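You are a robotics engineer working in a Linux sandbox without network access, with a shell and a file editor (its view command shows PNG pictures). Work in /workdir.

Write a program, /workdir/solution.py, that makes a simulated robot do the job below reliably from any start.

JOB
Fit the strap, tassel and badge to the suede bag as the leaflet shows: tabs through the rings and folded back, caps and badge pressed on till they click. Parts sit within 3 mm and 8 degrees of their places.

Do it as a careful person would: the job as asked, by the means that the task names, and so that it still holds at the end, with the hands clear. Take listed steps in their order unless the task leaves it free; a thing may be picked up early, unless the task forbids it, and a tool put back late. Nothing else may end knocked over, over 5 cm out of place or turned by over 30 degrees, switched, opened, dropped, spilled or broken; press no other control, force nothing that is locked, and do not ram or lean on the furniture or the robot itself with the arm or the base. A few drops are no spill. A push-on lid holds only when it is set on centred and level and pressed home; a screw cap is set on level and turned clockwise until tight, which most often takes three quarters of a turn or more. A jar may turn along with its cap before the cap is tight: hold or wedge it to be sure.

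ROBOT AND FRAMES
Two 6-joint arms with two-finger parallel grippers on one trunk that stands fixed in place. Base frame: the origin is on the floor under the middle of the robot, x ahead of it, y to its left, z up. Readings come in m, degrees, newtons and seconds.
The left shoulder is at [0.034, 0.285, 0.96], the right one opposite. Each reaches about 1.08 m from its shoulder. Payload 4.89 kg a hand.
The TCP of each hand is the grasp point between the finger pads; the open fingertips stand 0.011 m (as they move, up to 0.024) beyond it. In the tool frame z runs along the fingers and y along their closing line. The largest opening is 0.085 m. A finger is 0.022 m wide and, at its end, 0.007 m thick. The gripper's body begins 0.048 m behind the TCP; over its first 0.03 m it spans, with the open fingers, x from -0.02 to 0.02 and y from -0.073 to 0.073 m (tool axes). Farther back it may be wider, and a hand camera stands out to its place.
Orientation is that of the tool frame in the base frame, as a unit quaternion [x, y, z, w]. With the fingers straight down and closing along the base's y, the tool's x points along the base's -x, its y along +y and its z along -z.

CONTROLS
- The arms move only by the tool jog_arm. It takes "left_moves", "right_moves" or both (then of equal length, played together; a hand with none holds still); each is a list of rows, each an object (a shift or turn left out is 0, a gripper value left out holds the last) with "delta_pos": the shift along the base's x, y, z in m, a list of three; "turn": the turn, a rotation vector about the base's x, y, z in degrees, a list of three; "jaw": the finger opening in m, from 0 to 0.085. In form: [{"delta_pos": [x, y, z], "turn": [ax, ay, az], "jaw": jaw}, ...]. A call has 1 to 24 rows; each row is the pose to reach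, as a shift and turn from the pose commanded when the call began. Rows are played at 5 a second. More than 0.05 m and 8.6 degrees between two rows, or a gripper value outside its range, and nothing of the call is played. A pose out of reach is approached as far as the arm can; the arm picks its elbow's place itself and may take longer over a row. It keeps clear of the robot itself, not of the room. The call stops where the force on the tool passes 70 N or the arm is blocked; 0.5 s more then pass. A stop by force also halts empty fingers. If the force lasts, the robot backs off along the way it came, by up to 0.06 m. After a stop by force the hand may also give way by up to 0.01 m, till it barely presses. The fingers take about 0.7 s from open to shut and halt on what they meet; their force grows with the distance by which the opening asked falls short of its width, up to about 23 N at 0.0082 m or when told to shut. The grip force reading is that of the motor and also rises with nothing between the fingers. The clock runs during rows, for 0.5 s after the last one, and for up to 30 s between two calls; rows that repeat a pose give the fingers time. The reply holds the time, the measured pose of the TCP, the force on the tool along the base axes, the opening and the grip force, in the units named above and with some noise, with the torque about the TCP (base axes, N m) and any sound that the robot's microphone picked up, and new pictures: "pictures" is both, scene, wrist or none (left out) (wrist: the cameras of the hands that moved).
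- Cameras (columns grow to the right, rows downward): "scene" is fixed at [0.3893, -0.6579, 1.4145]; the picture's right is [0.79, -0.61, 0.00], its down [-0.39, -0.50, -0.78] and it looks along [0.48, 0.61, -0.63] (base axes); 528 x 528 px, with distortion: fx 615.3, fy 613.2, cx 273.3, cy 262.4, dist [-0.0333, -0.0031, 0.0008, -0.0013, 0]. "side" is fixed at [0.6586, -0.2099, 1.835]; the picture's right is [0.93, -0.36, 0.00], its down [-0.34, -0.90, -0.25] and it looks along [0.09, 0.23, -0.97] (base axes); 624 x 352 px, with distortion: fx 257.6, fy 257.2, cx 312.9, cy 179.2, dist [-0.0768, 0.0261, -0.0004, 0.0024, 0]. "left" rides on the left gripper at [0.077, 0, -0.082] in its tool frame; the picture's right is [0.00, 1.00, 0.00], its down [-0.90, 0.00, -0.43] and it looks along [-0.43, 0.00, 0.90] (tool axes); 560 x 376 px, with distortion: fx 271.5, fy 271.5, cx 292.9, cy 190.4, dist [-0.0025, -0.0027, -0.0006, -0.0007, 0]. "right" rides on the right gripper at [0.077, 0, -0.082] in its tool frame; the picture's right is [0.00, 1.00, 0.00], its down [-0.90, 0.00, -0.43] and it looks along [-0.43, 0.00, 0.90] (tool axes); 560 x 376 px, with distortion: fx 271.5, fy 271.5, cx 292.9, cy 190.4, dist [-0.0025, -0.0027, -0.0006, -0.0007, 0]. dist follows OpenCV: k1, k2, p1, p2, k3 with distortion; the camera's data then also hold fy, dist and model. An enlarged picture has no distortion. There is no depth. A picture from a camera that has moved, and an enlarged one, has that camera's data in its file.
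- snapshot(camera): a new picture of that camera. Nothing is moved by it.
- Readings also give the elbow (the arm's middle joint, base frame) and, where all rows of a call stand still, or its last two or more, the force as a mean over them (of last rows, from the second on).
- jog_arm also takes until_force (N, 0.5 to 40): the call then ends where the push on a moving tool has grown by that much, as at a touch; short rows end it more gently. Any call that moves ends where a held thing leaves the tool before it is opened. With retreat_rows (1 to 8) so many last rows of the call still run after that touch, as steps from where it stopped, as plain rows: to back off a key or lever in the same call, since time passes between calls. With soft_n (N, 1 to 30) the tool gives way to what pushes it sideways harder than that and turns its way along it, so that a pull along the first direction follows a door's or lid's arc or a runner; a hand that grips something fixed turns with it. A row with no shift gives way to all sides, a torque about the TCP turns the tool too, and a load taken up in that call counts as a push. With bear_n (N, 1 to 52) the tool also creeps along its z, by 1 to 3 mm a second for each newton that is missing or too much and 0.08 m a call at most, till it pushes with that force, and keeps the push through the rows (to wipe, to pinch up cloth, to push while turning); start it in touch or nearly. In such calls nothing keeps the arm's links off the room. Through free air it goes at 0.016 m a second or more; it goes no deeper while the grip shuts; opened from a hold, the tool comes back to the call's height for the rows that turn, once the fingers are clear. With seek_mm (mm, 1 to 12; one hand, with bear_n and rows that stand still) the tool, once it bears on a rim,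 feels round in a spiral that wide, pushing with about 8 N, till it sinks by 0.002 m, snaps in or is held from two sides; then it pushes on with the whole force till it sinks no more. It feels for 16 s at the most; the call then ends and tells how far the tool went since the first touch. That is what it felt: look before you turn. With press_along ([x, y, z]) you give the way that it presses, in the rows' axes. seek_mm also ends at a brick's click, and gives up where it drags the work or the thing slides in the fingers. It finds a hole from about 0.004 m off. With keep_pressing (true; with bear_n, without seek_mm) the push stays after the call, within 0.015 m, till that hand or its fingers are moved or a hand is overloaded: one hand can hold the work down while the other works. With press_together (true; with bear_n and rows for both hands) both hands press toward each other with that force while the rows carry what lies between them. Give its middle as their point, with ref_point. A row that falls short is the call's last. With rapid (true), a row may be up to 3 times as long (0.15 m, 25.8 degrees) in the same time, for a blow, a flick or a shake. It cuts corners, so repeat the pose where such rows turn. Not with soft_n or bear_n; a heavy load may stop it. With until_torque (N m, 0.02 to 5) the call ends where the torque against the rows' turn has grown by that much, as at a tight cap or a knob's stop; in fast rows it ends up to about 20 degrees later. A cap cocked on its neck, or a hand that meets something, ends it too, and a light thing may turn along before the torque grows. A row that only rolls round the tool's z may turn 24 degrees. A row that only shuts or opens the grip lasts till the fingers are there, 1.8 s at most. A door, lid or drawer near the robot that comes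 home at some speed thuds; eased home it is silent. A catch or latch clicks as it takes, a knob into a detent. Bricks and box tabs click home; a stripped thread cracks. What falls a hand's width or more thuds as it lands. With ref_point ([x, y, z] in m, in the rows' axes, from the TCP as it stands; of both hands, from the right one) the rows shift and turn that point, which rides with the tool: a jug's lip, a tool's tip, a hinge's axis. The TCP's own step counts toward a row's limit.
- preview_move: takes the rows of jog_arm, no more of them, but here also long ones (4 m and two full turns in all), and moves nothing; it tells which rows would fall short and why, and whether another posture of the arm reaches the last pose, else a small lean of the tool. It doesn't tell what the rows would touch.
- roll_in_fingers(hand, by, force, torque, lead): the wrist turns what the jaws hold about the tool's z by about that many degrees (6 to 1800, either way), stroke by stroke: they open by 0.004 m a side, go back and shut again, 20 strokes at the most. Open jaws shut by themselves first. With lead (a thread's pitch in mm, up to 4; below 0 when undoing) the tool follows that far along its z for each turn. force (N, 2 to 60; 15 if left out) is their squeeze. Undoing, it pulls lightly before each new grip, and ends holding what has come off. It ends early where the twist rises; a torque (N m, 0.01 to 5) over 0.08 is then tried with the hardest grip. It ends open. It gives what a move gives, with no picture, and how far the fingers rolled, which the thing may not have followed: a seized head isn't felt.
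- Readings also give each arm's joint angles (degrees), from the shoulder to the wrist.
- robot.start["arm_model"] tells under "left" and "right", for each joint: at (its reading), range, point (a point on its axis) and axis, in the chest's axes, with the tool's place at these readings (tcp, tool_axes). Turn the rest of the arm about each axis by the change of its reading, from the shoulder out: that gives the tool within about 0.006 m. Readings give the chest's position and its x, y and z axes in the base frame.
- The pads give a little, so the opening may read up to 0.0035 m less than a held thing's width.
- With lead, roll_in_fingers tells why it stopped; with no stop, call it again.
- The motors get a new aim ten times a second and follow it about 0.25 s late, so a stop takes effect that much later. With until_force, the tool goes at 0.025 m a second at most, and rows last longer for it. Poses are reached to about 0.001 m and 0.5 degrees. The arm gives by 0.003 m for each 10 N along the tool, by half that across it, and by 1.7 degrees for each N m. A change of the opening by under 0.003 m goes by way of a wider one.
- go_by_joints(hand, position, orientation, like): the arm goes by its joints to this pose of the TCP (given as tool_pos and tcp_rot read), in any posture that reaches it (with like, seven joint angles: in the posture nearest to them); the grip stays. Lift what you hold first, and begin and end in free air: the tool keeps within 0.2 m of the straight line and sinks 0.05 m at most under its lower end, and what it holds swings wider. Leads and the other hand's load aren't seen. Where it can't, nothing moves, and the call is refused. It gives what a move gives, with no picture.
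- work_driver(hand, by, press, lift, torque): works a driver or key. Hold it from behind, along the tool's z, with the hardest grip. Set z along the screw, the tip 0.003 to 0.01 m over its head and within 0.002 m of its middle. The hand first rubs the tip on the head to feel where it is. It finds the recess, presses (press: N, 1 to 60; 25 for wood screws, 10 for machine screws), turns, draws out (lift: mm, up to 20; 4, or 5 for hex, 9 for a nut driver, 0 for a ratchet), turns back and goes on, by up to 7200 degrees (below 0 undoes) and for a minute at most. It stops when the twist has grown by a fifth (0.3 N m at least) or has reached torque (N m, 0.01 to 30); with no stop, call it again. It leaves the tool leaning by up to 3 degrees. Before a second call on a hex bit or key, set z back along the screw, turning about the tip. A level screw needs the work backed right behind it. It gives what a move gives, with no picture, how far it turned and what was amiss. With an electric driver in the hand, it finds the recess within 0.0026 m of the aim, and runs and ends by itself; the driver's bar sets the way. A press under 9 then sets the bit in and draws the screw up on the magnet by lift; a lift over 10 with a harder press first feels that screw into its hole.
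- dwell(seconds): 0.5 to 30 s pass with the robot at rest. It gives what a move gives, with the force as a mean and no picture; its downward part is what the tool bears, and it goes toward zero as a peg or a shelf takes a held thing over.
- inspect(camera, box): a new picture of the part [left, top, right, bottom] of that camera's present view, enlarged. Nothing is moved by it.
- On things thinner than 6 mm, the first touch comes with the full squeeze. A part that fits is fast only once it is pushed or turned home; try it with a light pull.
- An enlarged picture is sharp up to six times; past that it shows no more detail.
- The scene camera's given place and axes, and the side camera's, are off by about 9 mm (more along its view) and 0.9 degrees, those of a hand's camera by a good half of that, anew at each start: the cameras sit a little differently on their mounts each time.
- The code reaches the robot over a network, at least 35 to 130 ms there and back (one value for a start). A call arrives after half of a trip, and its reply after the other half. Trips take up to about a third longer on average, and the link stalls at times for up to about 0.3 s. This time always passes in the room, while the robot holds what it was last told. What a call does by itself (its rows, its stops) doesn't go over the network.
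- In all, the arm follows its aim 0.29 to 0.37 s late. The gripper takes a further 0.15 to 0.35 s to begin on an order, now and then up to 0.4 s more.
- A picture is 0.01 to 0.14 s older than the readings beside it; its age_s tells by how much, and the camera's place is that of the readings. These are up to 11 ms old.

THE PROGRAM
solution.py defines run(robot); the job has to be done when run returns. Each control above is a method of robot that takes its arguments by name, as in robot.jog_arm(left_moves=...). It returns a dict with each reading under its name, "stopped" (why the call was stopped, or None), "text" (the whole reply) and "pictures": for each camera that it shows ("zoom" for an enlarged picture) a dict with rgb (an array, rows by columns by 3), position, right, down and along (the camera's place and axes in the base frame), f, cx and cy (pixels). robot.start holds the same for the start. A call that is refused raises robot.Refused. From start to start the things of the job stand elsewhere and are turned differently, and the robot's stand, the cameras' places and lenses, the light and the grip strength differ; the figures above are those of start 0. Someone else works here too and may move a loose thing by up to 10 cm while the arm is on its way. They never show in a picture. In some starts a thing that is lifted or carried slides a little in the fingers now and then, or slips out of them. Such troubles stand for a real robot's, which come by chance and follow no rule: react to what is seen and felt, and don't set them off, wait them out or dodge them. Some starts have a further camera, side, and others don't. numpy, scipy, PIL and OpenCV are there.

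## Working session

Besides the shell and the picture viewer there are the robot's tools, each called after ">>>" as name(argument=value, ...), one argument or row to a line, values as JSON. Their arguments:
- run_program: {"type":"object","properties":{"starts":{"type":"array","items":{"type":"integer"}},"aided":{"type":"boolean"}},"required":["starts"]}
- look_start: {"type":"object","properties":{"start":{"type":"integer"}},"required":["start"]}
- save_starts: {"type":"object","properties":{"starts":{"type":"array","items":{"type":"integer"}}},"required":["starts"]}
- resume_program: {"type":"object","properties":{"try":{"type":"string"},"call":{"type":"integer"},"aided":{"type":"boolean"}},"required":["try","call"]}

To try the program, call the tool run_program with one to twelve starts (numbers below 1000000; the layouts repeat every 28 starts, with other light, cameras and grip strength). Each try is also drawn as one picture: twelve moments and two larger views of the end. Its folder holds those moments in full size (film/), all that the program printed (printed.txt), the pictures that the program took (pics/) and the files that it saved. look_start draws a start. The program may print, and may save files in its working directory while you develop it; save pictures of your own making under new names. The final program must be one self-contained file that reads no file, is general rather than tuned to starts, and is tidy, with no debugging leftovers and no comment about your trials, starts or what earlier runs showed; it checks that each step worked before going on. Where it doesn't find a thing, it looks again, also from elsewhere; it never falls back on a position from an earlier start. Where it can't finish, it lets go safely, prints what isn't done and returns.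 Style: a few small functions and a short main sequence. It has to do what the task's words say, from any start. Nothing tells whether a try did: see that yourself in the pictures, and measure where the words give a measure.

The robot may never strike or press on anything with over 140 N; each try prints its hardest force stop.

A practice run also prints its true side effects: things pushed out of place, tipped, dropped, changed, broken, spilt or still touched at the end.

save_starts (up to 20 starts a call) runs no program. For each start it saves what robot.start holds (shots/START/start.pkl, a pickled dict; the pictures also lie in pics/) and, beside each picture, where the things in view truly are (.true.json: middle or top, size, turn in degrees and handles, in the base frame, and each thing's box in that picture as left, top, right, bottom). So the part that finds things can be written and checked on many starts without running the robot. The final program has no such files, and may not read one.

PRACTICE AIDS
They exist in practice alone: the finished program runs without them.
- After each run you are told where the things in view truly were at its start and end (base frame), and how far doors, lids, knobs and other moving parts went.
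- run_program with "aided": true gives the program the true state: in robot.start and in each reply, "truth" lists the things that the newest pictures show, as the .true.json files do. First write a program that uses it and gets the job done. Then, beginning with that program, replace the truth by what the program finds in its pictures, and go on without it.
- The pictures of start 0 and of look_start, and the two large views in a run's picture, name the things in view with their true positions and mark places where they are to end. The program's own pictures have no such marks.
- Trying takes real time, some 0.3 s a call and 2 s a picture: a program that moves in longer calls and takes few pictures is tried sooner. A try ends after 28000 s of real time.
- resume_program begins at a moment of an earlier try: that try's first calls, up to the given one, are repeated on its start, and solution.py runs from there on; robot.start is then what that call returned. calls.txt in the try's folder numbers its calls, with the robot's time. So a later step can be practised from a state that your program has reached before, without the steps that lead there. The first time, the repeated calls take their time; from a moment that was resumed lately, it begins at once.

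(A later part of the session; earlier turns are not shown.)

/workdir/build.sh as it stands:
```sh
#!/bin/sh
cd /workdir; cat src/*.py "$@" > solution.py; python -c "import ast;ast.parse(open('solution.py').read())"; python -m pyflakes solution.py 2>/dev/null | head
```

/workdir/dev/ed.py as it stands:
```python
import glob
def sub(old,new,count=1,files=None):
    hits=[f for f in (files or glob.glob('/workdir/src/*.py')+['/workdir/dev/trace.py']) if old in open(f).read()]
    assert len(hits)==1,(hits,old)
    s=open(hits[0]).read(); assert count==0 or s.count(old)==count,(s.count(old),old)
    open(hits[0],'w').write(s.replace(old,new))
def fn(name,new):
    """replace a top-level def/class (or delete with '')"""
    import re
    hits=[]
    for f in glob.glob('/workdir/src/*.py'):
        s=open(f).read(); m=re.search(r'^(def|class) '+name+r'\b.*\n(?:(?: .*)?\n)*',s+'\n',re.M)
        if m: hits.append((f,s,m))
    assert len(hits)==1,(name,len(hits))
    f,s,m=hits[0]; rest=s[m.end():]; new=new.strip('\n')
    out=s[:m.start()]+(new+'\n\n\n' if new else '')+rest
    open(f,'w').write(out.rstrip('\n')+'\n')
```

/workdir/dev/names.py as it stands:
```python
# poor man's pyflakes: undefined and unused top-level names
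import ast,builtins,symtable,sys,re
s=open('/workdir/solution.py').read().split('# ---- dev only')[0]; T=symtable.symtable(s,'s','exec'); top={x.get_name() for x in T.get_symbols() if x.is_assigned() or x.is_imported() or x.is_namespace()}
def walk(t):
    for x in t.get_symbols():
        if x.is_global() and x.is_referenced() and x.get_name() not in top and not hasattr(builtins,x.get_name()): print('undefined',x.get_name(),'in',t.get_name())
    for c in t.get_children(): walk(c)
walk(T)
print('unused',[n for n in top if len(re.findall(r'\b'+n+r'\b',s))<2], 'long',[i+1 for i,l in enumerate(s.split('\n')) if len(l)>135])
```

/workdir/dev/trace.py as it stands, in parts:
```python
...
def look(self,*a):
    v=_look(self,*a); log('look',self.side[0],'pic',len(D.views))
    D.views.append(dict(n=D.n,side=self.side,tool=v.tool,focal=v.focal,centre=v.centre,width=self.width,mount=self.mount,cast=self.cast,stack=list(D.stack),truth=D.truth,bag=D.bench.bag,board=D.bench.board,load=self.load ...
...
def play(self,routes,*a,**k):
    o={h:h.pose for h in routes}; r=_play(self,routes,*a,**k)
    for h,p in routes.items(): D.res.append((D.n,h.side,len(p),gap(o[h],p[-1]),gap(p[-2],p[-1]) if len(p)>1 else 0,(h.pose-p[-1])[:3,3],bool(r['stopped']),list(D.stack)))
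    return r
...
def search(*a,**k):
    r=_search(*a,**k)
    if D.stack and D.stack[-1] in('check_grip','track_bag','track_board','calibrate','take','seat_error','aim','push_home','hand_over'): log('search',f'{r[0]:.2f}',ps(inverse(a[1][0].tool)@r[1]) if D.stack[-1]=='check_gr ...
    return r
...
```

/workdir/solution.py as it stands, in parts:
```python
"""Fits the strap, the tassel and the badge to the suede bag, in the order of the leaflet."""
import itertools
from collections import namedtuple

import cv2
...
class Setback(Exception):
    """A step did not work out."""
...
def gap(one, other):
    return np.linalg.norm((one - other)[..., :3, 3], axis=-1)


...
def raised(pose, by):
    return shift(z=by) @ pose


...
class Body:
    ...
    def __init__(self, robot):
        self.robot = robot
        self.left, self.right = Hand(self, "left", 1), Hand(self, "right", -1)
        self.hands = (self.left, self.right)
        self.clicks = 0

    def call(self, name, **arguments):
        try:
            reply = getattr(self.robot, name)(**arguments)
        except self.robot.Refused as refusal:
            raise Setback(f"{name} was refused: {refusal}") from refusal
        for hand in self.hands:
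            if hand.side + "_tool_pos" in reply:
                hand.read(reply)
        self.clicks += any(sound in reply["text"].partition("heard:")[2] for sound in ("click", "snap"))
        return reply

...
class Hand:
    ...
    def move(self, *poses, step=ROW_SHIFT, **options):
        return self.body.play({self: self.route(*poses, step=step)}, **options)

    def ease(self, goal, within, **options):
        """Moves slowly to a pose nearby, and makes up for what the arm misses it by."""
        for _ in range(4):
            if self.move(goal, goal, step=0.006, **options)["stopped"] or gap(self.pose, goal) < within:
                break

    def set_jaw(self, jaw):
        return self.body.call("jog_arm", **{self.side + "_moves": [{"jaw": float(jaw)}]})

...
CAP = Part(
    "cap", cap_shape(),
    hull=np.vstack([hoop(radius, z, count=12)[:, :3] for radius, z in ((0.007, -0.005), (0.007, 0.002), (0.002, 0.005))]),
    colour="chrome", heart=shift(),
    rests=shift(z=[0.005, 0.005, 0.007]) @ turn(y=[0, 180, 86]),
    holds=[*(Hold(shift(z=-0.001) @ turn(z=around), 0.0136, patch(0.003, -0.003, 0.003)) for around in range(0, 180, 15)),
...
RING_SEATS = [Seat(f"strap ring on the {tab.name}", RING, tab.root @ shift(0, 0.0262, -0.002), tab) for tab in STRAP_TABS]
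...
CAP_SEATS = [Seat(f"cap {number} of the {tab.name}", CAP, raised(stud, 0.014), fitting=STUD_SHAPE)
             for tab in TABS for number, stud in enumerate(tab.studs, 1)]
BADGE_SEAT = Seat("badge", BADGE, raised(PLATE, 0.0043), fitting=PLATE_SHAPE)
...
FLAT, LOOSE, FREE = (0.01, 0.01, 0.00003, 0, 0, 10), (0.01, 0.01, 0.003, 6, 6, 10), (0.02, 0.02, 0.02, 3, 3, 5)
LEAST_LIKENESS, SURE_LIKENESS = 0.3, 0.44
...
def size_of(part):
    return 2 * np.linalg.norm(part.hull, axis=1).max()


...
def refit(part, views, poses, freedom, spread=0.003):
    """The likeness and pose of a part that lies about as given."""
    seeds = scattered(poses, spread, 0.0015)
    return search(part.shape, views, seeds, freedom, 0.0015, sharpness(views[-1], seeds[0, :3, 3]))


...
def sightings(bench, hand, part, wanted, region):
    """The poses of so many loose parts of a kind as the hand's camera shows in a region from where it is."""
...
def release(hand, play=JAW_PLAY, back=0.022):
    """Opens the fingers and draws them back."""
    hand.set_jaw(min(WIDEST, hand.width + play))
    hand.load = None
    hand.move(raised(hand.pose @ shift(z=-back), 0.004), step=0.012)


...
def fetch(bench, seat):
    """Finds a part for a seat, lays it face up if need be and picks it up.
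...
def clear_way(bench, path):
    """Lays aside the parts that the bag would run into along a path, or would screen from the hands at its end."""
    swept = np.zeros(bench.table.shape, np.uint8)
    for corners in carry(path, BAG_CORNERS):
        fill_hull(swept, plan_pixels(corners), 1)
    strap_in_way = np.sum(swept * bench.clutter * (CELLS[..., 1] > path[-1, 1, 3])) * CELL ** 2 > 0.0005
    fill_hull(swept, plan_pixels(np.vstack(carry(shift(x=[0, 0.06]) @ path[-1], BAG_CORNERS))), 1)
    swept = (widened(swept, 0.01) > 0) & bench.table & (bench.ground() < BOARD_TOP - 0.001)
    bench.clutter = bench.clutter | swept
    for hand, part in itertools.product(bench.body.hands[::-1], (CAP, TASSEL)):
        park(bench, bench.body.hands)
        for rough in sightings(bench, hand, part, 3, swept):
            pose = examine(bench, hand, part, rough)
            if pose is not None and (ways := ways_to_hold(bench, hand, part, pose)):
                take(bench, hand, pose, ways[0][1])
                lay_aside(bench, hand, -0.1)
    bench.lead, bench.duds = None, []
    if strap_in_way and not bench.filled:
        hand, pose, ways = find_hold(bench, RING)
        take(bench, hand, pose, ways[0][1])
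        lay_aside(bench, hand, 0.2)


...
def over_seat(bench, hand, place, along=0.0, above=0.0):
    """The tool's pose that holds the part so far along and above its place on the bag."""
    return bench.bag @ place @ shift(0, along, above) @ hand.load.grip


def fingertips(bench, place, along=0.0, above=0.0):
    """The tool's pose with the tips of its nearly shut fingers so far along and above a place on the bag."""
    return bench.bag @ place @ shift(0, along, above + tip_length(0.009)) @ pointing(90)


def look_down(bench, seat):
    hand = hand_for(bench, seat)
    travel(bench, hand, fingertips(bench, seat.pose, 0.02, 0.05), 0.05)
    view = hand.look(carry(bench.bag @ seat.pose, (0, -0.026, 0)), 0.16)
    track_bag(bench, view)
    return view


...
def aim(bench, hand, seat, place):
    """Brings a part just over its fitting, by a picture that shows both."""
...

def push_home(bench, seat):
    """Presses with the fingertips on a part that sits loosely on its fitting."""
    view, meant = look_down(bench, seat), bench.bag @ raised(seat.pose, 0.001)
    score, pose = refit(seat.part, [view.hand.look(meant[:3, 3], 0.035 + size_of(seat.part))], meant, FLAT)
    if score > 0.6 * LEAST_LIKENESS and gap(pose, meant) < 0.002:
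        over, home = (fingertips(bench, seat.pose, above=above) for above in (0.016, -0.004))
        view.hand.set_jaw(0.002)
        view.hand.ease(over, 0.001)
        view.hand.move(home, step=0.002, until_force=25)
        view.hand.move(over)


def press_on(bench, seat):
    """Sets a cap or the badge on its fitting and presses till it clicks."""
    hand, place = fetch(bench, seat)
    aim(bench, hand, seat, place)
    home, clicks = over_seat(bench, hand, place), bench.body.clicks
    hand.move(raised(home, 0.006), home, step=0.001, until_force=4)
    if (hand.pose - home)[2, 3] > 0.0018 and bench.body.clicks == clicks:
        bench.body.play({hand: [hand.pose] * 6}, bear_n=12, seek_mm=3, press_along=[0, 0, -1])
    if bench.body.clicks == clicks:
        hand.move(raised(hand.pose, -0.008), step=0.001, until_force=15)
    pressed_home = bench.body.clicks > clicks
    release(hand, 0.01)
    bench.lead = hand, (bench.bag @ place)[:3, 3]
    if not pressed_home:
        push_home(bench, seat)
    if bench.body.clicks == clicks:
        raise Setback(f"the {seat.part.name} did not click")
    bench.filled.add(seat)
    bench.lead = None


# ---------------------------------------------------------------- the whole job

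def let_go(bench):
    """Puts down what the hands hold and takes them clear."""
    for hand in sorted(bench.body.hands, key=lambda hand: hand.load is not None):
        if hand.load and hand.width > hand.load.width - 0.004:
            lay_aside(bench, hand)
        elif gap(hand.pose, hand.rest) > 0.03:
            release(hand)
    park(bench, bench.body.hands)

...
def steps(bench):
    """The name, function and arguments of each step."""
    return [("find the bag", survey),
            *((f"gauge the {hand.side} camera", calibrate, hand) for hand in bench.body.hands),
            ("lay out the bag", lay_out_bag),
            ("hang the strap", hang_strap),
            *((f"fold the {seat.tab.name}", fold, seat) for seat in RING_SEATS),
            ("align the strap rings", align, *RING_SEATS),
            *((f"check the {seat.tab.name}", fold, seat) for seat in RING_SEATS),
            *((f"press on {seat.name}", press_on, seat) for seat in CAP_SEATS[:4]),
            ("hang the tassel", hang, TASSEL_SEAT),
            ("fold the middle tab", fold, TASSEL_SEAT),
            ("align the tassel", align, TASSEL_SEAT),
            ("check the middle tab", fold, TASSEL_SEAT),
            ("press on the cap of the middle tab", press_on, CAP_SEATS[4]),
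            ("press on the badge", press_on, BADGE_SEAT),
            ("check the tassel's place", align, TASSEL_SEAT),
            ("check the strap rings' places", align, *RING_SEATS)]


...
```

```bash
cd /workdir/dev && grep -h -o "heard:[^(]*" ../runs/*/trace.txt | sed 's/ stopped.*//' | sort | uniq -c; grep -H "heard: pop" ../runs/*/trace.txt | cut -c9-160; echo; grep -H "press_on  TRUE" ../runs/02[5-9]*/trace.txt ../runs/03*/trace.txt | grep " 15.0)" | cut -c9-40 | awk -F/ '!s[$1]++'; grep -B6 -A1 "w 0.02[0-9]* heard: snap" ../runs/028_start47/trace.txt | cut -c1-250
```

```text
    272 heard: click
      1 heard: pop
    395 heard: snap
     15 heard: thud
030_start50/trace.txt:270 t444   . r (682.5 68.2 829.5) F [0.1, 1.5, 1.6] w 0.0235 heard: pop

028_start47/trace.txt:311 t497  
030_start50/trace.txt:271 t445  
303 t484     search 0.44 (-2.2 0.1 18.9)y-45.0t179
303 t484    check_grip  TRUE d(0.1 -0.5 1.0)y64.0t0
303 t484    search 0.51 (624.9 140.9 796.0)y-0.1t0
307 t489   aim  
308 t492   . r (624.5 139.8 829.6) F [2.6, -0.4, 0.0] w 0.0142
309 t494   . r (624.8 139.8 828.5) F [1.2, -3.9, 13.2] w 0.0142
310 t496   . r (624.3 139.7 829.3) F [0.2, 0.1, -0.3] w 0.0245 heard: snap
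311 t497  press_on  TRUE cap (90.1 35.4 14.0)y-111t0; cap (-89.9 54.1 14.0)y-102t0; cap (90.1 57.4 14.0)y2t0; cap (-89.9 32.1 15.0)y64t0
```

View /workdir/v/a.png

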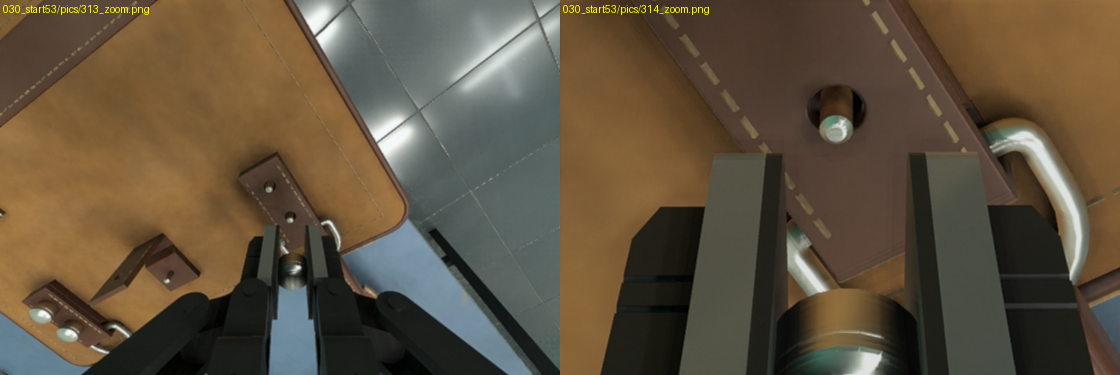

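```bash
cd /workdir/dev && cat > e4.py <<'EOF'
from ed import *
sub("        self.clicks = 0\n","        self.sounds = []    # a cap or the badge snaps as it takes, and pops as it comes off\n")
sub('''        self.clicks += any(sound in reply["text"].partition("heard:")[2] for sound in ("click", "snap"))
''','''        self.sounds += re.findall(r"\\b(snap|pop)\\b", reply["text"].partition("heard:")[2])
''')
sub("import itertools\nfrom collections","import itertools\nimport re\nfrom collections")
fn('push_home','''
def push_home(bench, seat):
    """Presses with the fingertips on a part that sits on its fitting. Returns whether it was seen there."""
    view, meant = look_down(bench, seat), bench.bag @ raised(seat.pose, 0.0005)
    score, pose = refit(seat.part, [view.hand.look(meant[:3, 3], 0.035 + size_of(seat.part))], meant, FLAT)
    if score < 0.6 * LEAST_LIKENESS or gap(pose, meant) > 0.0025:
        return False
    over, home = (fingertips(bench, seat.pose, above=above) for above in (0.016, -0.004))
    view.hand.set_jaw(0.002)
    view.hand.ease(over, 0.001)
    view.hand.move(home, step=0.002, until_force=25)
    view.hand.move(over)
    return True
''')
fn('press_on','''
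def press_on(bench, seat):
    """Sets a cap or the badge on its fitting, presses till it clicks, and pushes it right home."""
    hand, place = fetch(bench, seat)
    aim(bench, hand, seat, place)
    home, before = over_seat(bench, hand, place), len(bench.body.sounds)

    def has_taken():
        return bench.body.sounds[before:][-1:] == ["snap"]

    hand.move(raised(home, 0.006), home, step=0.001, until_force=4)
    if (hand.pose - home)[2, 3] > 0.0018 and not has_taken():
        bench.body.play({hand: [hand.pose] * 6}, bear_n=12, seek_mm=3, press_along=[0, 0, -1])
    if not has_taken():
        hand.move(raised(hand.pose, -0.008), step=0.001, until_force=15)
    release(hand, 0.01)
    bench.lead = hand, (bench.bag @ place)[:3, 3]
    push_home(bench, seat)
    if not has_taken():
        raise Setback(f"the {seat.part.name} did not click")
    bench.filled.add(seat)
    bench.lead = None


def secure(bench):
    """If anything was heard to pop off, pushes the caps and the badge home again, and fits anew what is missing."""
    for seat in (*CAP_SEATS, BADGE_SEAT):
        if "pop" in bench.body.sounds and not push_home(bench, seat):
            bench.filled.discard(seat)
            press_on(bench, seat)
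''')
sub('''            ("check the strap rings' places", align, *RING_SEATS)]''','''            ("check the strap rings' places", align, *RING_SEATS),
            ("check the caps and the badge", secure)]''')
sub("sightings(bench, hand, part, 3, swept)","sightings(bench, hand, part, len(CAP_SEATS) if part is CAP else 1, swept)")
EOF
python e4.py && cd .. && ./build.sh && (cd dev; python names.py) && ./build.sh dev/trace.py dev/x.py; grep -n clicks solution.py
```

```text
unused [] long []
1935:    """Sets a cap or the badge on its fitting, presses till it clicks, and pushes it right home."""
```

>>> run_program(
  starts=[50,105,51,52,54,55,114,116,117,119],
  aided=true,
)

```text
start 50: the program ran to its end; ended at 818 s after 528 calls; force stops 0; side effects: none; picture: runs/031_start50/film.png
truly, at the start (base frame, m): tan suede bag middle [0.867, 0.026, 0.775], turned 7.0 degrees; red tassel middle [1.056, -0.231, 0.747], turned 147.0 degrees; strap ring middle [0.77, 0.329, 0.745], turned -69.0 degrees; strap ring middle [0.776, 0.203, 0.745], turned -94.0 degrees; rivet cap middle [0.852, -0.148, 0.745], turned 126.0 degrees; rivet cap middle [0.678, -0.33, 0.745], turned -76.0 degrees; rivet cap middle [0.652, -0.162, 0.745], turned -57.0 degrees; rivet cap middle [0.667, -0.297, 0.747], turned -95.0 degrees; rivet cap middle [0.659, -0.234, 0.745], turned -147.0 degrees; brass badge middle [0.83, -0.32, 0.761], turned -90.0 degrees; left leather tab middle [0.77, 0.086, 0.831], turned to 0.0 degrees (shut 90.0, open 0.0); middle leather tab middle [0.864, 0.051, 0.821], turned to -0.0 degrees (shut 90.0, open 0.0); looped shoulder strap middle [0.905, 0.285, 0.749], its own corners [[0.789, 0.323, 0.745], [0.793, 0.214, 0.745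], [0.791, 0.19, 0.745], [0.781, 0.346, 0.745]], 92% lying open; right leather tab middle [0.948, 0.107, 0.831], turned to 0.0 degrees (shut 90.0, open 0.0); rivet board middle [0.818, -0.27, 0.749], turned -90.0 degrees
truly, at the end (base frame, m): tan suede bag middle [0.772, 0.016, 0.775], turned 0.0 degrees; red tassel middle [0.771, 0.005, 0.803], turned -180.0 degrees; strap ring middle [0.681, 0.113, 0.801], turned 1.0 degrees; strap ring middle [0.862, 0.114, 0.801], turned -2.0 degrees; rivet cap middle [0.861, 0.045, 0.81], turned 110.0 degrees; rivet cap middle [0.681, 0.043, 0.81], turned 172.0 degrees; rivet cap middle [0.771, 0.065, 0.81], turned -45.0 degrees; rivet cap middle [0.861, 0.067, 0.81], turned -109.0 degrees; rivet cap middle [0.681, 0.065, 0.81], turned -102.0 degrees; brass badge middle [0.847, -0.025, 0.8], turned 0.0 degrees
truly, parts that move: left leather tab turns from 90 (shut) to 0 (open) degrees: 0 at the start, 0 to 90 on the way, 90 at the end; middle leather tab turns from 90 (shut) to 0 (open) degrees: -0 at the start, -0.3 to 90 on the way, 90 at the end; right leather tab turns from 90 (shut) to 0 (open) degrees: 0 at the start, 0 to 90 on the way, 90 at the end
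[270 t423] press on cap 2 of the right-hand tab: the cap slipped out of the fingers
[356 t554] press on cap 2 of the left-hand tab: the cap is no longer where it was
[528 t818] Strap, tassel and badge are fitted.
[528 t818] real 779 pics 162

start 105: the program ran to its end; ended at 798 s after 493 calls; force stops 0; side effects: none; picture: runs/031_start105/film.png
truly, at the start (base frame, m): tan suede bag middle [0.801, 0.1, 0.775], turned -90.0 degrees; red tassel middle [0.814, -0.41, 0.747], turned -25.0 degrees; strap ring middle [0.72, 0.42, 0.745], turned -45.0 degrees; strap ring middle [0.791, 0.317, 0.745], turned -71.0 degrees; rivet cap middle [0.944, 0.018, 0.745], turned 34.0 degrees; rivet cap middle [0.959, -0.03, 0.745], turned 152.0 degrees; rivet cap middle [0.687, -0.226, 0.745], turned 174.0 degrees; rivet cap middle [0.657, 0.084, 0.745], turned 129.0 degrees; rivet cap middle [0.922, -0.1, 0.745], turned -84.0 degrees; brass badge middle [0.83, -0.27, 0.761], turned -90.0 degrees; rivet board middle [0.818, -0.22, 0.749], turned -90.0 degrees; left leather tab middle [0.871, 0.19, 0.831], turned to 0.0 degrees (shut 90.0, open 0.0); right leather tab middle [0.871, 0.01, 0.831], turned to 0.0 degrees (shut 90.0, open 0.0); looped shoulder strap middle [0.869, 0.439, 0.75], its own corners [[0.74, 0.423, 0.745], [0.802, 0.334, 0.745], [0.81, 0.311, 0.745], [0.723, 0.44, 0.745]], 91% lying open; middle leather tab middle [0.825, 0.1, 0.821], turned to -0.0 degrees (shut 90.0, open 0.0)
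truly, at the end (base frame, m): tan suede bag middle [0.762, 0.074, 0.775], turned -9.0 degrees; red tassel middle [0.761, 0.062, 0.803], turned 170.0 degrees; strap ring middle [0.689, 0.184, 0.801], turned -9.0 degrees; strap ring middle [0.867, 0.155, 0.801], turned -13.0 degrees; rivet cap middle [0.856, 0.087, 0.81], turned 100.0 degrees; rivet cap middle [0.77, 0.122, 0.81], turned 169.0 degrees; rivet cap middle [0.678, 0.115, 0.81], turned 101.0 degrees; rivet cap middle [0.859, 0.108, 0.81], turned 111.0 degrees; rivet cap middle [0.681, 0.137, 0.81], turned -68.0 degrees; brass badge middle [0.83, 0.021, 0.8], turned -10.0 degrees; left leather tab middle [0.68, 0.13, 0.803], turned to 90.0 degrees (shut 90.0, open 0.0)
truly, parts that move: left leather tab turns from 90 (shut) to 0 (open) degrees: 0 at the start, 0 to 90 on the way, 90 at the end; right leather tab turns from 90 (shut) to 0 (open) degrees: 0 at the start, 0 to 90 on the way, 90 at the end; middle leather tab turns from 90 (shut) to 0 (open) degrees: -0 at the start, -0.4 to 90 on the way, 90 at the end
[298 t490] press on cap 1 of the left-hand tab: the place of the cap is not to be seen
[493 t798] Strap, tassel and badge are fitted.
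[493 t798] real 768 pics 144

start 51: the program ran to its end; ended at 98 s after 61 calls; force stops 18, the hardest at 89 N; side effects: sb bag is still touched; sb cap is still touched; picture: runs/031_start51/film.png
truly, at the start (base frame, m): tan suede bag middle [0.729, 0.092, 0.775], turned -87.0 degrees; red tassel middle [0.652, -0.232, 0.756], turned 145.0 degrees; strap ring middle [0.656, 0.371, 0.745], turned -62.0 degrees; strap ring middle [0.736, 0.319, 0.745], turned -87.0 degrees; rivet cap middle [0.775, -0.347, 0.745], turned -127.0 degrees; rivet cap middle [0.817, -0.19, 0.754], turned 87.0 degrees; rivet cap middle [0.916, -0.22, 0.745], turned -49.0 degrees; rivet cap middle [0.885, 0.002, 0.745], turned -2.0 degrees; rivet cap middle [0.949, -0.262, 0.745], turned -44.0 degrees; brass badge middle [0.721, -0.257, 0.761], turned -92.0 degrees; left leather tab middle [0.795, 0.186, 0.831], turned to 0.0 degrees (shut 90.0, open 0.0); middle leather tab middle [0.753, 0.093, 0.821], turned to -0.0 degrees (shut 90.0, open 0.0); looped shoulder strap middle [0.825, 0.385, 0.749], its own corners [[0.676, 0.367, 0.746], [0.751, 0.332, 0.746], [0.752, 0.308, 0.746], [0.665, 0.389, 0.746]], 92% lying open; rivet board middle [0.711, -0.207, 0.749], turned -92.0 degrees; right leather tab middle [0.803, 0.006, 0.831], turned to 0.0 degrees (shut 90.0, open 0.0); leaflet middle [1.075, 0.089, 0.873], turned -84.0 degrees
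truly, at the end (base frame, m): tan suede bag middle [0.729, 0.092, 0.775], turned -87.0 degrees; red tassel middle [0.652, -0.232, 0.756], turned 145.0 degrees; strap ring middle [0.656, 0.371, 0.745], turned -62.0 degrees; strap ring middle [0.736, 0.319, 0.745], turned -87.0 degrees; rivet cap middle [0.775, -0.347, 0.745], turned -127.0 degrees; rivet cap middle [0.817, -0.19, 0.754], turned 87.0 degrees; rivet cap middle [0.916, -0.22, 0.745], turned -49.0 degrees; rivet cap middle [0.751, -0.021, 0.802], turned -7.0 degrees; rivet cap middle [0.949, -0.262, 0.745], turned -44.0 degrees; brass badge middle [0.721, -0.257, 0.761], turned -92.0 degrees; right leather tab middle [0.803, 0.006, 0.831], turned to -0.0 degrees (shut 90.0, open 0.0); middle leather tab middle [0.753, 0.094, 0.821], turned to 0.0 degrees (shut 90.0, open 0.0); rivet board middle [0.711, -0.207, 0.749], turned -92.0 degrees; left leather tab middle [0.795, 0.186, 0.831], turned to -0.0 degrees (shut 90.0, open 0.0); leaflet middle [1.075, 0.089, 0.873], turned -84.0 degrees; looped shoulder strap middle [0.825, 0.385, 0.749], its own corners [[0.676, 0.367, 0.746], [0.751, 0.332, 0.746], [0.752, 0.308, 0.746], [0.665, 0.389, 0.746]], 92% lying open
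truly, parts that move: left leather tab turns from 90 (shut) to 0 (open) degrees: 0 at the start, 0 to 0 on the way, -0 at the end; middle leather tab turns from 90 (shut) to 0 (open) degrees: -0 at the start, -0 to -0 on the way, 0 at the end; right leather tab turns from 90 (shut) to 0 (open) degrees: 0 at the start, 0 to 0 on the way, -0 at the end
 row 7 (left hand): the force on the tool passed its limit at 81 N (the readings are from after the stop); the commanded pose is now the measured one
[52 t80] lay out the bag: the left hand did not get through: stopped in row 6 (left hand): the force on the tool passed its limit at 83 N (the readings are from after the stop); the commanded pose is now the measured one
[53 t82] take the hands clear: the left hand did not get through: stopped in row 5 (left hand): the force on the tool passed its limit at 70 N (the readings are from after the stop); the commanded pose is now the measured one
[54 t84] take the hands clear: the left hand did not get through: stopped in row 5 (left hand): the force on the tool passed its limit at 83 N (the readings are from after the stop); the commanded pose is now the measured one
[55 t87] take the hands clear: the left hand did not get through: stopped in row 5 (left hand): the force on the tool passed its limit at 86 N (the readings are from after the stop); the commanded pose is now the measured one
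[56 t88] take the hands clear: the left hand did not get through: stopped in row 5 (left hand): the force on the tool passed its limit at 70 N (the readings are from after the stop); the commanded pose is now the measured one
[57 t90] take the hands clear: the left hand did not get through: stopped in row 5 (left hand): the force on the tool passed its limit at 70 N (the readings are from after the stop); the commanded pose is now the measured one
[58 t92] take the hands clear: the left hand did not get through: stopped in row 5 (left hand): the force on the tool passed its limit at 70 N (the readings are from after the stop); the commanded pose is now the measured one
[59 t94] take the hands clear: the left hand did not get through: stopped in row 5 (left hand): the force on the tool passed its limit at 84 N (the readings are from after the stop); the commanded pose is now the measured one
[60 t96] take the hands clear: the left hand did not get through: stopped in row 5 (left hand): the force on the tool passed its limit at 70 N (the readings are from after the stop); the commanded pose is now the measured one
[61 t98] take the hands clear: the left hand did not get through: stopped in row 5 (left hand): the force on the tool passed its limit at 84 N (the readings are from after the stop); the commanded pose is now the measured one
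[61 t98] Not done: lay out the bag; hang the strap; fold the right-ha
[61 t98] real 99 pics 27

start 52: the program ran to its end; ended at 833 s after 534 calls; force stops 0; side effects: none; picture: runs/031_start52/film.png
truly, at the start (base frame, m): tan suede bag middle [0.843, 0.036, 0.775], turned 7.0 degrees; red tassel middle [0.666, -0.312, 0.756], turned -4.0 degrees; strap ring middle [0.86, 0.453, 0.757], turned -60.0 degrees; strap ring middle [0.706, 0.23, 0.745], turned -70.0 degrees; rivet cap middle [0.905, -0.2, 0.745], turned -163.0 degrees; rivet cap middle [0.784, -0.46, 0.745], turned 72.0 degrees; rivet cap middle [0.855, -0.465, 0.745], turned 162.0 degrees; rivet cap middle [0.907, -0.246, 0.745], turned -178.0 degrees; rivet cap middle [0.765, -0.223, 0.754], turned 64.0 degrees; brass badge middle [0.73, -0.363, 0.761], turned -93.0 degrees; rivet board middle [0.72, -0.312, 0.749], turned -93.0 degrees; left leather tab middle [0.745, 0.095, 0.831], turned to 0.0 degrees (shut 90.0, open 0.0); middle leather tab middle [0.84, 0.061, 0.821], turned to -0.0 degrees (shut 90.0, open 0.0)
truly, at the end (base frame, m): tan suede bag middle [0.75, 0.043, 0.775], turned -1.0 degrees; red tassel middle [0.749, 0.03, 0.803], turned -180.0 degrees; strap ring middle [0.66, 0.14, 0.801], turned -1.0 degrees; strap ring middle [0.841, 0.139, 0.801], turned -2.0 degrees; rivet cap middle [0.84, 0.091, 0.81], turned 125.0 degrees; rivet cap middle [0.66, 0.093, 0.81], turned 127.0 degrees; rivet cap middle [0.75, 0.091, 0.81], turned -153.0 degrees; rivet cap middle [0.84, 0.069, 0.81], turned -119.0 degrees; rivet cap middle [0.66, 0.071, 0.81], turned 131.0 degrees; brass badge middle [0.825, 0.0, 0.8], turned 0.0 degrees; looped shoulder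 strap middle [0.754, 0.271, 0.77], its own corners [[0.673, 0.156, 0.8], [0.83, 0.156, 0.8], [0.854, 0.155, 0.8], [0.649, 0.156, 0.8]], 98% lying open; rivet board middle [0.72, -0.312, 0.749], turned -93.0 degrees
truly, parts that move: left leather tab turns from 90 (shut) to 0 (open) degrees: 0 at the start, 0 to 90 on the way, 89.7 at the end; middle leather tab turns from 90 (shut) to 0 (open) degrees: -0 at the start, -0.6 to 90 on the way, 90 at the end; right leather tab turns from 90 (shut) to 0 (open) degrees: 0 at the start, 0 to 90 on the way, 90 at the end
[230 t379] press on cap 1 of the right-hand tab: the cap slipped out of the fingers
[396 t619] hang the tassel: the tassel is no longer where it was
[534 t833] Strap, tassel and badge are fitted.
[534 t833] real 883 pics 170

start 54: the program ran to its end; ended at 744 s after 452 calls; force stops 0; side effects: none; picture: runs/031_start54/film.png
truly, at the start (base frame, m): tan suede bag middle [0.734, -0.028, 0.775], turned -92.0 degrees; red tassel middle [0.618, -0.309, 0.752], turned 120.0 degrees; strap ring middle [0.64, 0.421, 0.745], turned 108.0 degrees; strap ring middle [0.695, 0.196, 0.745], turned 0.0 degrees; rivet cap middle [0.794, -0.45, 0.745], turned -149.0 degrees; rivet cap middle [0.901, -0.265, 0.745], turned -10.0 degrees; rivet cap middle [0.692, -0.399, 0.754], turned 82.0 degrees; rivet cap middle [0.888, -0.092, 0.745], turned -31.0 degrees; rivet cap middle [0.858, -0.404, 0.754], turned -180.0 degrees; brass badge middle [0.78, -0.37, 0.761], turned -90.0 degrees; left leather tab middle [0.807, 0.06, 0.831], turned to 0.0 degrees (shut 90.0, open 0.0); middle leather tab middle [0.759, -0.029, 0.821], turned to -0.0 degrees (shut 90.0, open 0.0); looped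 shoulder strap middle [0.616, 0.345, 0.749], its own corners [[0.621, 0.427, 0.745], [0.683, 0.212, 0.746], [0.707, 0.212, 0.746], [0.629, 0.405, 0.745]], 86% lying open; rivet board middle [0.768, -0.32, 0.749], turned -90.0 degrees; right leather tab middle [0.802, -0.12, 0.831], turned to 0.0 degrees (shut 90.0, open 0.0)
truly, at the end (base frame, m): tan suede bag middle [0.716, -0.003, 0.775], turned 0.0 degrees; red tassel middle [0.716, -0.013, 0.803], turned 179.0 degrees; strap ring middle [0.625, 0.095, 0.801], turned 1.0 degrees; strap ring middle [0.805, 0.093, 0.801], turned -4.0 degrees; rivet cap middle [0.626, 0.047, 0.81], turned -110.0 degrees; rivet cap middle [0.716, 0.046, 0.81], turned 12.0 degrees; rivet cap middle [0.806, 0.025, 0.81], turned 176.0 degrees; rivet cap middle [0.806, 0.047, 0.81], turned -17.0 degrees; rivet cap middle [0.626, 0.025, 0.81], turned 163.0 degrees; brass badge middle [0.791, -0.044, 0.8], turned 0.0 degrees; looped shoulder strap middle [0.715, 0.224, 0.769], its own corners [[0.637, 0.111, 0.8], [0.794, 0.11, 0.8], [0.818, 0.109, 0.8], [0.613, 0.11, 0.8]], 98% lying open
truly, parts that move: left leather tab turns from 90 (shut) to 0 (open) degrees: 0 at the start, 0 to 90 on the way, 90 at the end; middle leather tab turns from 90 (shut) to 0 (open) degrees: -0 at the start, -0.2 to 90 on the way, 90 at the end; right leather tab turns from 90 (shut) to 0 (open) degrees: 0 at the start, 0 to 90 on the way, 89.9 at the end
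[452 t744] Strap, tassel and badge are fitted.
[452 t744] real 734 pics 141

start 55: the program ran to its end; ended at 692 s after 439 calls; force stops 0; side effects: none; picture: runs/031_start55/film.png
truly, at the start (base frame, m): tan suede bag middle [0.74, -0.111, 0.775], turned -94.0 degrees; red tassel middle [0.653, -0.39, 0.756], turned -66.0 degrees; strap ring middle [0.709, 0.267, 0.745], turned -84.0 degrees; strap ring middle [0.714, 0.161, 0.745], turned -100.0 degrees; rivet cap middle [0.853, -0.388, 0.745], turned -86.0 degrees; rivet cap middle [0.915, -0.303, 0.745], turned 159.0 degrees; rivet cap middle [0.91, -0.428, 0.745], turned 2.0 degrees; rivet cap middle [0.703, -0.496, 0.754], turned 0.0 degrees; rivet cap middle [0.828, -0.546, 0.747], turned 162.0 degrees; brass badge middle [0.729, -0.455, 0.761], turned -96.0 degrees; rivet board middle [0.722, -0.404, 0.749], turned -96.0 degrees; left leather tab middle [0.816, -0.025, 0.831], turned to 0.0 degrees (shut 90.0, open 0.0); middle leather tab middle [0.765, -0.112, 0.821], turned to -0.0 degrees (shut 90.0, open 0.0); right leather tab middle [0.805, -0.205, 0.831], turned to 0.0 degrees (shut 90.0, open 0.0)
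truly, at the end (base frame, m): tan suede bag middle [0.749, -0.049, 0.775], turned 0.0 degrees; red tassel middle [0.749, -0.061, 0.803], turned 180.0 degrees; strap ring middle [0.66, 0.047, 0.801], turned 2.0 degrees; strap ring middle [0.839, 0.048, 0.801], turned -2.0 degrees; rivet cap middle [0.659, -0.021, 0.81], turned -142.0 degrees; rivet cap middle [0.839, -0.022, 0.81], turned -153.0 degrees; rivet cap middle [0.659, 0.001, 0.81], turned 50.0 degrees; rivet cap middle [0.839, 0.0, 0.81], turned 55.0 degrees; rivet cap middle [0.749, -0.001, 0.81], turned 159.0 degrees; brass badge middle [0.824, -0.091, 0.8], turned 0.0 degrees; rivet board middle [0.722, -0.404, 0.749], turned -96.0 degrees
truly, parts that move: left leather tab turns from 90 (shut) to 0 (open) degrees: 0 at the start, 0 to 90 on the way, 89.9 at the end; middle leather tab turns from 90 (shut) to 0 (open) degrees: -0 at the start, -0.4 to 90 on the way, 90 at the end; right leather tab turns from 90 (shut) to 0 (open) degrees: 0 at the start, 0 to 90 on the way, 90 at the end
[439 t692] Strap, tassel and badge are fitted.
[439 t692] real 679 pics 140

start 114: the program ran to its end; ended at 816 s after 517 calls; force stops 0; side effects: none; picture: runs/031_start114/film.png
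truly, at the start (base frame, m): tan suede bag middle [0.747, -0.043, 0.775], turned -100.0 degrees; red tassel middle [0.668, -0.437, 0.756], turned 49.0 degrees; strap ring middle [0.698, 0.322, 0.745], turned 19.0 degrees; strap ring middle [0.793, 0.219, 0.745], turned -5.0 degrees; rivet cap middle [0.733, -0.246, 0.745], turned -85.0 degrees; rivet cap middle [0.797, -0.361, 0.754], turned 49.0 degrees; rivet cap middle [0.826, -0.246, 0.745], turned 40.0 degrees; rivet cap middle [0.783, -0.456, 0.754], turned 107.0 degrees; rivet cap middle [0.778, -0.51, 0.754], turned 15.0 degrees; brass badge middle [0.739, -0.459, 0.761], turned -106.0 degrees; rivet board middle [0.742, -0.407, 0.749], turned -106.0 degrees; middle leather tab middle [0.771, -0.047, 0.821], turned to -0.0 degrees (shut 90.0, open 0.0); left leather tab middle [0.832, 0.034, 0.831], turned to 0.0 degrees (shut 90.0, open 0.0); right leather tab middle [0.802, -0.143, 0.831], turned to 0.0 degrees (shut 90.0, open 0.0)
truly, at the end (base frame, m): tan suede bag middle [0.742, -0.037, 0.775], turned 0.0 degrees; red tassel middle [0.742, -0.049, 0.803], turned 179.0 degrees; strap ring middle [0.651, 0.061, 0.801], turned 3.0 degrees; strap ring middle [0.833, 0.06, 0.801], turned -2.0 degrees; rivet cap middle [0.832, -0.01, 0.81], turned -49.0 degrees; rivet cap middle [0.832, 0.012, 0.81], turned 4.0 degrees; rivet cap middle [0.652, 0.013, 0.81], turned 67.0 degrees; rivet cap middle [0.742, 0.011, 0.81], turned 19.0 degrees; rivet cap middle [0.652, -0.009, 0.81], turned 94.0 degrees; brass badge middle [0.817, -0.079, 0.8], turned 0.0 degrees
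truly, parts that move: middle leather tab turns from 90 (shut) to 0 (open) degrees: -0 at the start, -0 to 90 on the way, 90 at the end; left leather tab turns from 90 (shut) to 0 (open) degrees: 0 at the start, 0 to 90 on the way, 90 at the end; right leather tab turns from 90 (shut) to 0 (open) degrees: 0 at the start, 0 to 90 on the way, 90 at the end
[517 t816] Strap, tassel and badge are fitted.
[517 t816] real 849 pics 153

start 116: the program ran to its end; ended at 909 s after 543 calls; force stops 0; side effects: none; picture: runs/031_start116/film.png
truly, at the start (base frame, m): tan suede bag middle [0.774, 0.112, 0.775], turned 1.0 degrees; red tassel middle [0.747, -0.113, 0.747], turned -133.0 degrees; strap ring middle [0.811, 0.607, 0.745], turned 141.0 degrees; strap ring middle [0.663, 0.403, 0.756], turned 120.0 degrees; rivet cap middle [0.997, -0.236, 0.745], turned -175.0 degrees; rivet cap middle [0.925, -0.173, 0.745], turned 19.0 degrees; rivet cap middle [0.961, -0.252, 0.745], turned 80.0 degrees; rivet cap middle [0.756, -0.386, 0.745], turned -146.0 degrees; rivet cap middle [0.911, -0.059, 0.745], turned 171.0 degrees; brass badge middle [0.805, -0.318, 0.761], turned -91.0 degrees; left leather tab middle [0.683, 0.181, 0.831], turned to 0.0 degrees (shut 90.0, open 0.0); middle leather tab middle [0.773, 0.136, 0.821], turned to -0.0 degrees (shut 90.0, open 0.0); right leather tab middle [0.863, 0.184, 0.831], turned to 0.0 degrees (shut 90.0, open 0.0)
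truly, at the end (base frame, m): tan suede bag middle [0.761, 0.072, 0.775], turned -9.0 degrees; red tassel middle [0.759, 0.06, 0.803], turned 170.0 degrees; strap ring middle [0.688, 0.182, 0.801], turned -9.0 degrees; strap ring middle [0.866, 0.152, 0.801], turned -11.0 degrees; rivet cap middle [0.68, 0.135, 0.81], turned -146.0 degrees; rivet cap middle [0.769, 0.119, 0.81], turned 49.0 degrees; rivet cap middle [0.858, 0.106, 0.81], turned 106.0 degrees; rivet cap middle [0.677, 0.113, 0.81], turned -171.0 degrees; rivet cap middle [0.854, 0.084, 0.81], turned -177.0 degrees; brass badge middle [0.828, 0.018, 0.8], turned -9.0 degrees; left leather tab middle [0.679, 0.128, 0.803], turned to 90.0 degrees (shut 90.0, open 0.0)
truly, parts that move: left leather tab turns from 90 (shut) to 0 (open) degrees: 0 at the start, -4.8 to 90 on the way, 90 at the end; middle leather tab turns from 90 (shut) to 0 (open) degrees: -0 at the start, -0.4 to 90 on the way, 90 at the end; right leather tab turns from 90 (shut) to 0 (open) degrees: 0 at the start, 0 to 90 on the way, 90 at the end
[543 t909] Strap, tassel and badge are fitted.
[543 t909] real 950 pics 154

start 117: the program ran to its end; ended at 739 s after 459 calls; force stops 0; side effects: none; picture: runs/031_start117/film.png
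truly, at the start (base frame, m): tan suede bag middle [0.859, 0.032, 0.775], turned -16.0 degrees; red tassel middle [0.976, -0.292, 0.747], turned 63.0 degrees; strap ring middle [0.629, 0.322, 0.745], turned -33.0 degrees; strap ring middle [0.682, 0.238, 0.745], turned -67.0 degrees; rivet cap middle [0.836, -0.398, 0.754], turned -47.0 degrees; rivet cap middle [0.608, -0.167, 0.745], turned -147.0 degrees; rivet cap middle [0.741, -0.436, 0.745], turned 59.0 degrees; rivet cap middle [0.741, -0.174, 0.747], turned 179.0 degrees; rivet cap middle [0.801, -0.351, 0.754], turned -5.0 degrees; brass badge middle [0.758, -0.357, 0.761], turned -95.0 degrees; rivet board middle [0.751, -0.306, 0.749], turned -95.0 degrees; left leather tab middle [0.791, 0.124, 0.831], turned to 0.0 degrees (shut 90.0, open 0.0); middle leather tab middle [0.866, 0.055, 0.821], turned to -0.0 degrees (shut 90.0, open 0.0)
truly, at the end (base frame, m): tan suede bag middle [0.742, 0.079, 0.775], turned 1.0 degrees; red tassel middle [0.742, 0.067, 0.803], turned -179.0 degrees; strap ring middle [0.65, 0.175, 0.801], turned 1.0 degrees; strap ring middle [0.831, 0.177, 0.801], turned -2.0 degrees; rivet cap middle [0.651, 0.105, 0.81], turned -37.0 degrees; rivet cap middle [0.831, 0.129, 0.81], turned -121.0 degrees; rivet cap middle [0.831, 0.107, 0.81], turned 117.0 degrees; rivet cap middle [0.741, 0.127, 0.81], turned -141.0 degrees; rivet cap middle [0.651, 0.127, 0.81], turned 52.0 degrees; brass badge middle [0.817, 0.038, 0.8], turned 1.0 degrees; looped shoulder strap middle [0.741, 0.306, 0.769], its own corners [[0.662, 0.191, 0.8], [0.82, 0.194, 0.8], [0.843, 0.192, 0.8], [0.638, 0.19, 0.8]], 97% lying open; left leather tab middle [0.651, 0.12, 0.803], turned to 90.0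 degrees (shut 90.0, open 0.0)
truly, parts that move: left leather tab turns from 90 (shut) to 0 (open) degrees: 0 at the start, 0 to 90 on the way, 90 at the end; middle leather tab turns from 90 (shut) to 0 (open) degrees: -0 at the start, -0.5 to 90 on the way, 90 at the end; right leather tab turns from 90 (shut) to 0 (open) degrees: 0 at the start, 0 to 90 on the way, 90 at the end
[459 t740] Strap, tassel and badge are fitted.
[459 t740] real 741 pics 140

start 119: the program ran to its end; ended at 707 s after 404 calls; force stops 0; side effects: none; picture: runs/031_start119/film.png
truly, at the start (base frame, m): tan suede bag middle [0.9, -0.088, 0.775], turned 94.0 degrees; red tassel middle [0.671, -0.134, 0.747], turned -161.0 degrees; strap ring middle [0.686, 0.378, 0.745], turned 9.0 degrees; strap ring middle [0.764, 0.318, 0.745], turned 122.0 degrees; rivet cap middle [0.744, -0.247, 0.745], turned -30.0 degrees; rivet cap middle [0.97, -0.278, 0.745], turned 150.0 degrees; rivet cap middle [0.745, -0.145, 0.745], turned 176.0 degrees; rivet cap middle [0.998, -0.4, 0.745], turned 59.0 degrees; rivet cap middle [0.851, -0.369, 0.754], turned 97.0 degrees; brass badge middle [0.798, -0.465, 0.761], turned -99.0 degrees; looped shoulder strap middle [0.643, 0.303, 0.766], its own corners [[0.695, 0.395, 0.745], [0.757, 0.3, 0.745], [0.744, 0.32, 0.745], [0.672, 0.392, 0.745]], 100% lying open; right leather tab middle [0.823, -0.003, 0.831], turned to 0.0 degrees (shut 90.0, open 0.0); left leather tab middle [0.837, -0.183, 0.831], turned to 0.0 degrees (shut 90.0, open 0.0); rivet board middle [0.795, -0.414, 0.749], turned -99.0 degrees; middle leather tab middle [0.876, -0.089, 0.821], turned to -0.0 degrees (shut 90.0, open 0.0)
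truly, at the end (base frame, m): tan suede bag middle [0.779, 0.039, 0.775], turned -10.0 degrees; red tassel middle [0.777, 0.027, 0.803], turned 171.0 degrees; strap ring middle [0.707, 0.15, 0.801], turned -8.0 degrees; strap ring middle [0.885, 0.12, 0.801], turned -11.0 degrees; rivet cap middle [0.695, 0.082, 0.81], turned 7.0 degrees; rivet cap middle [0.872, 0.051, 0.81], turned -159.0 degrees; rivet cap middle [0.876, 0.073, 0.81], turned -172.0 degrees; rivet cap middle [0.699, 0.103, 0.81], turned 105.0 degrees; rivet cap middle [0.787, 0.087, 0.81], turned 125.0 degrees; brass badge middle [0.846, -0.014, 0.8], turned -10.0 degrees
truly, parts that move: right leather tab turns from 90 (shut) to 0 (open) degrees: 0 at the start, 0 to 90 on the way, 90 at the end; left leather tab turns from 90 (shut) to 0 (open) degrees: 0 at the start, 0 to 90 on the way, 89.9 at the end; middle leather tab turns from 90 (shut) to 0 (open) degrees: -0 at the start, -0.4 to 90 on the way, 90 at the end
[404 t707] Strap, tassel and badge are fitted.
[404 t707] real 682 pics 133
```

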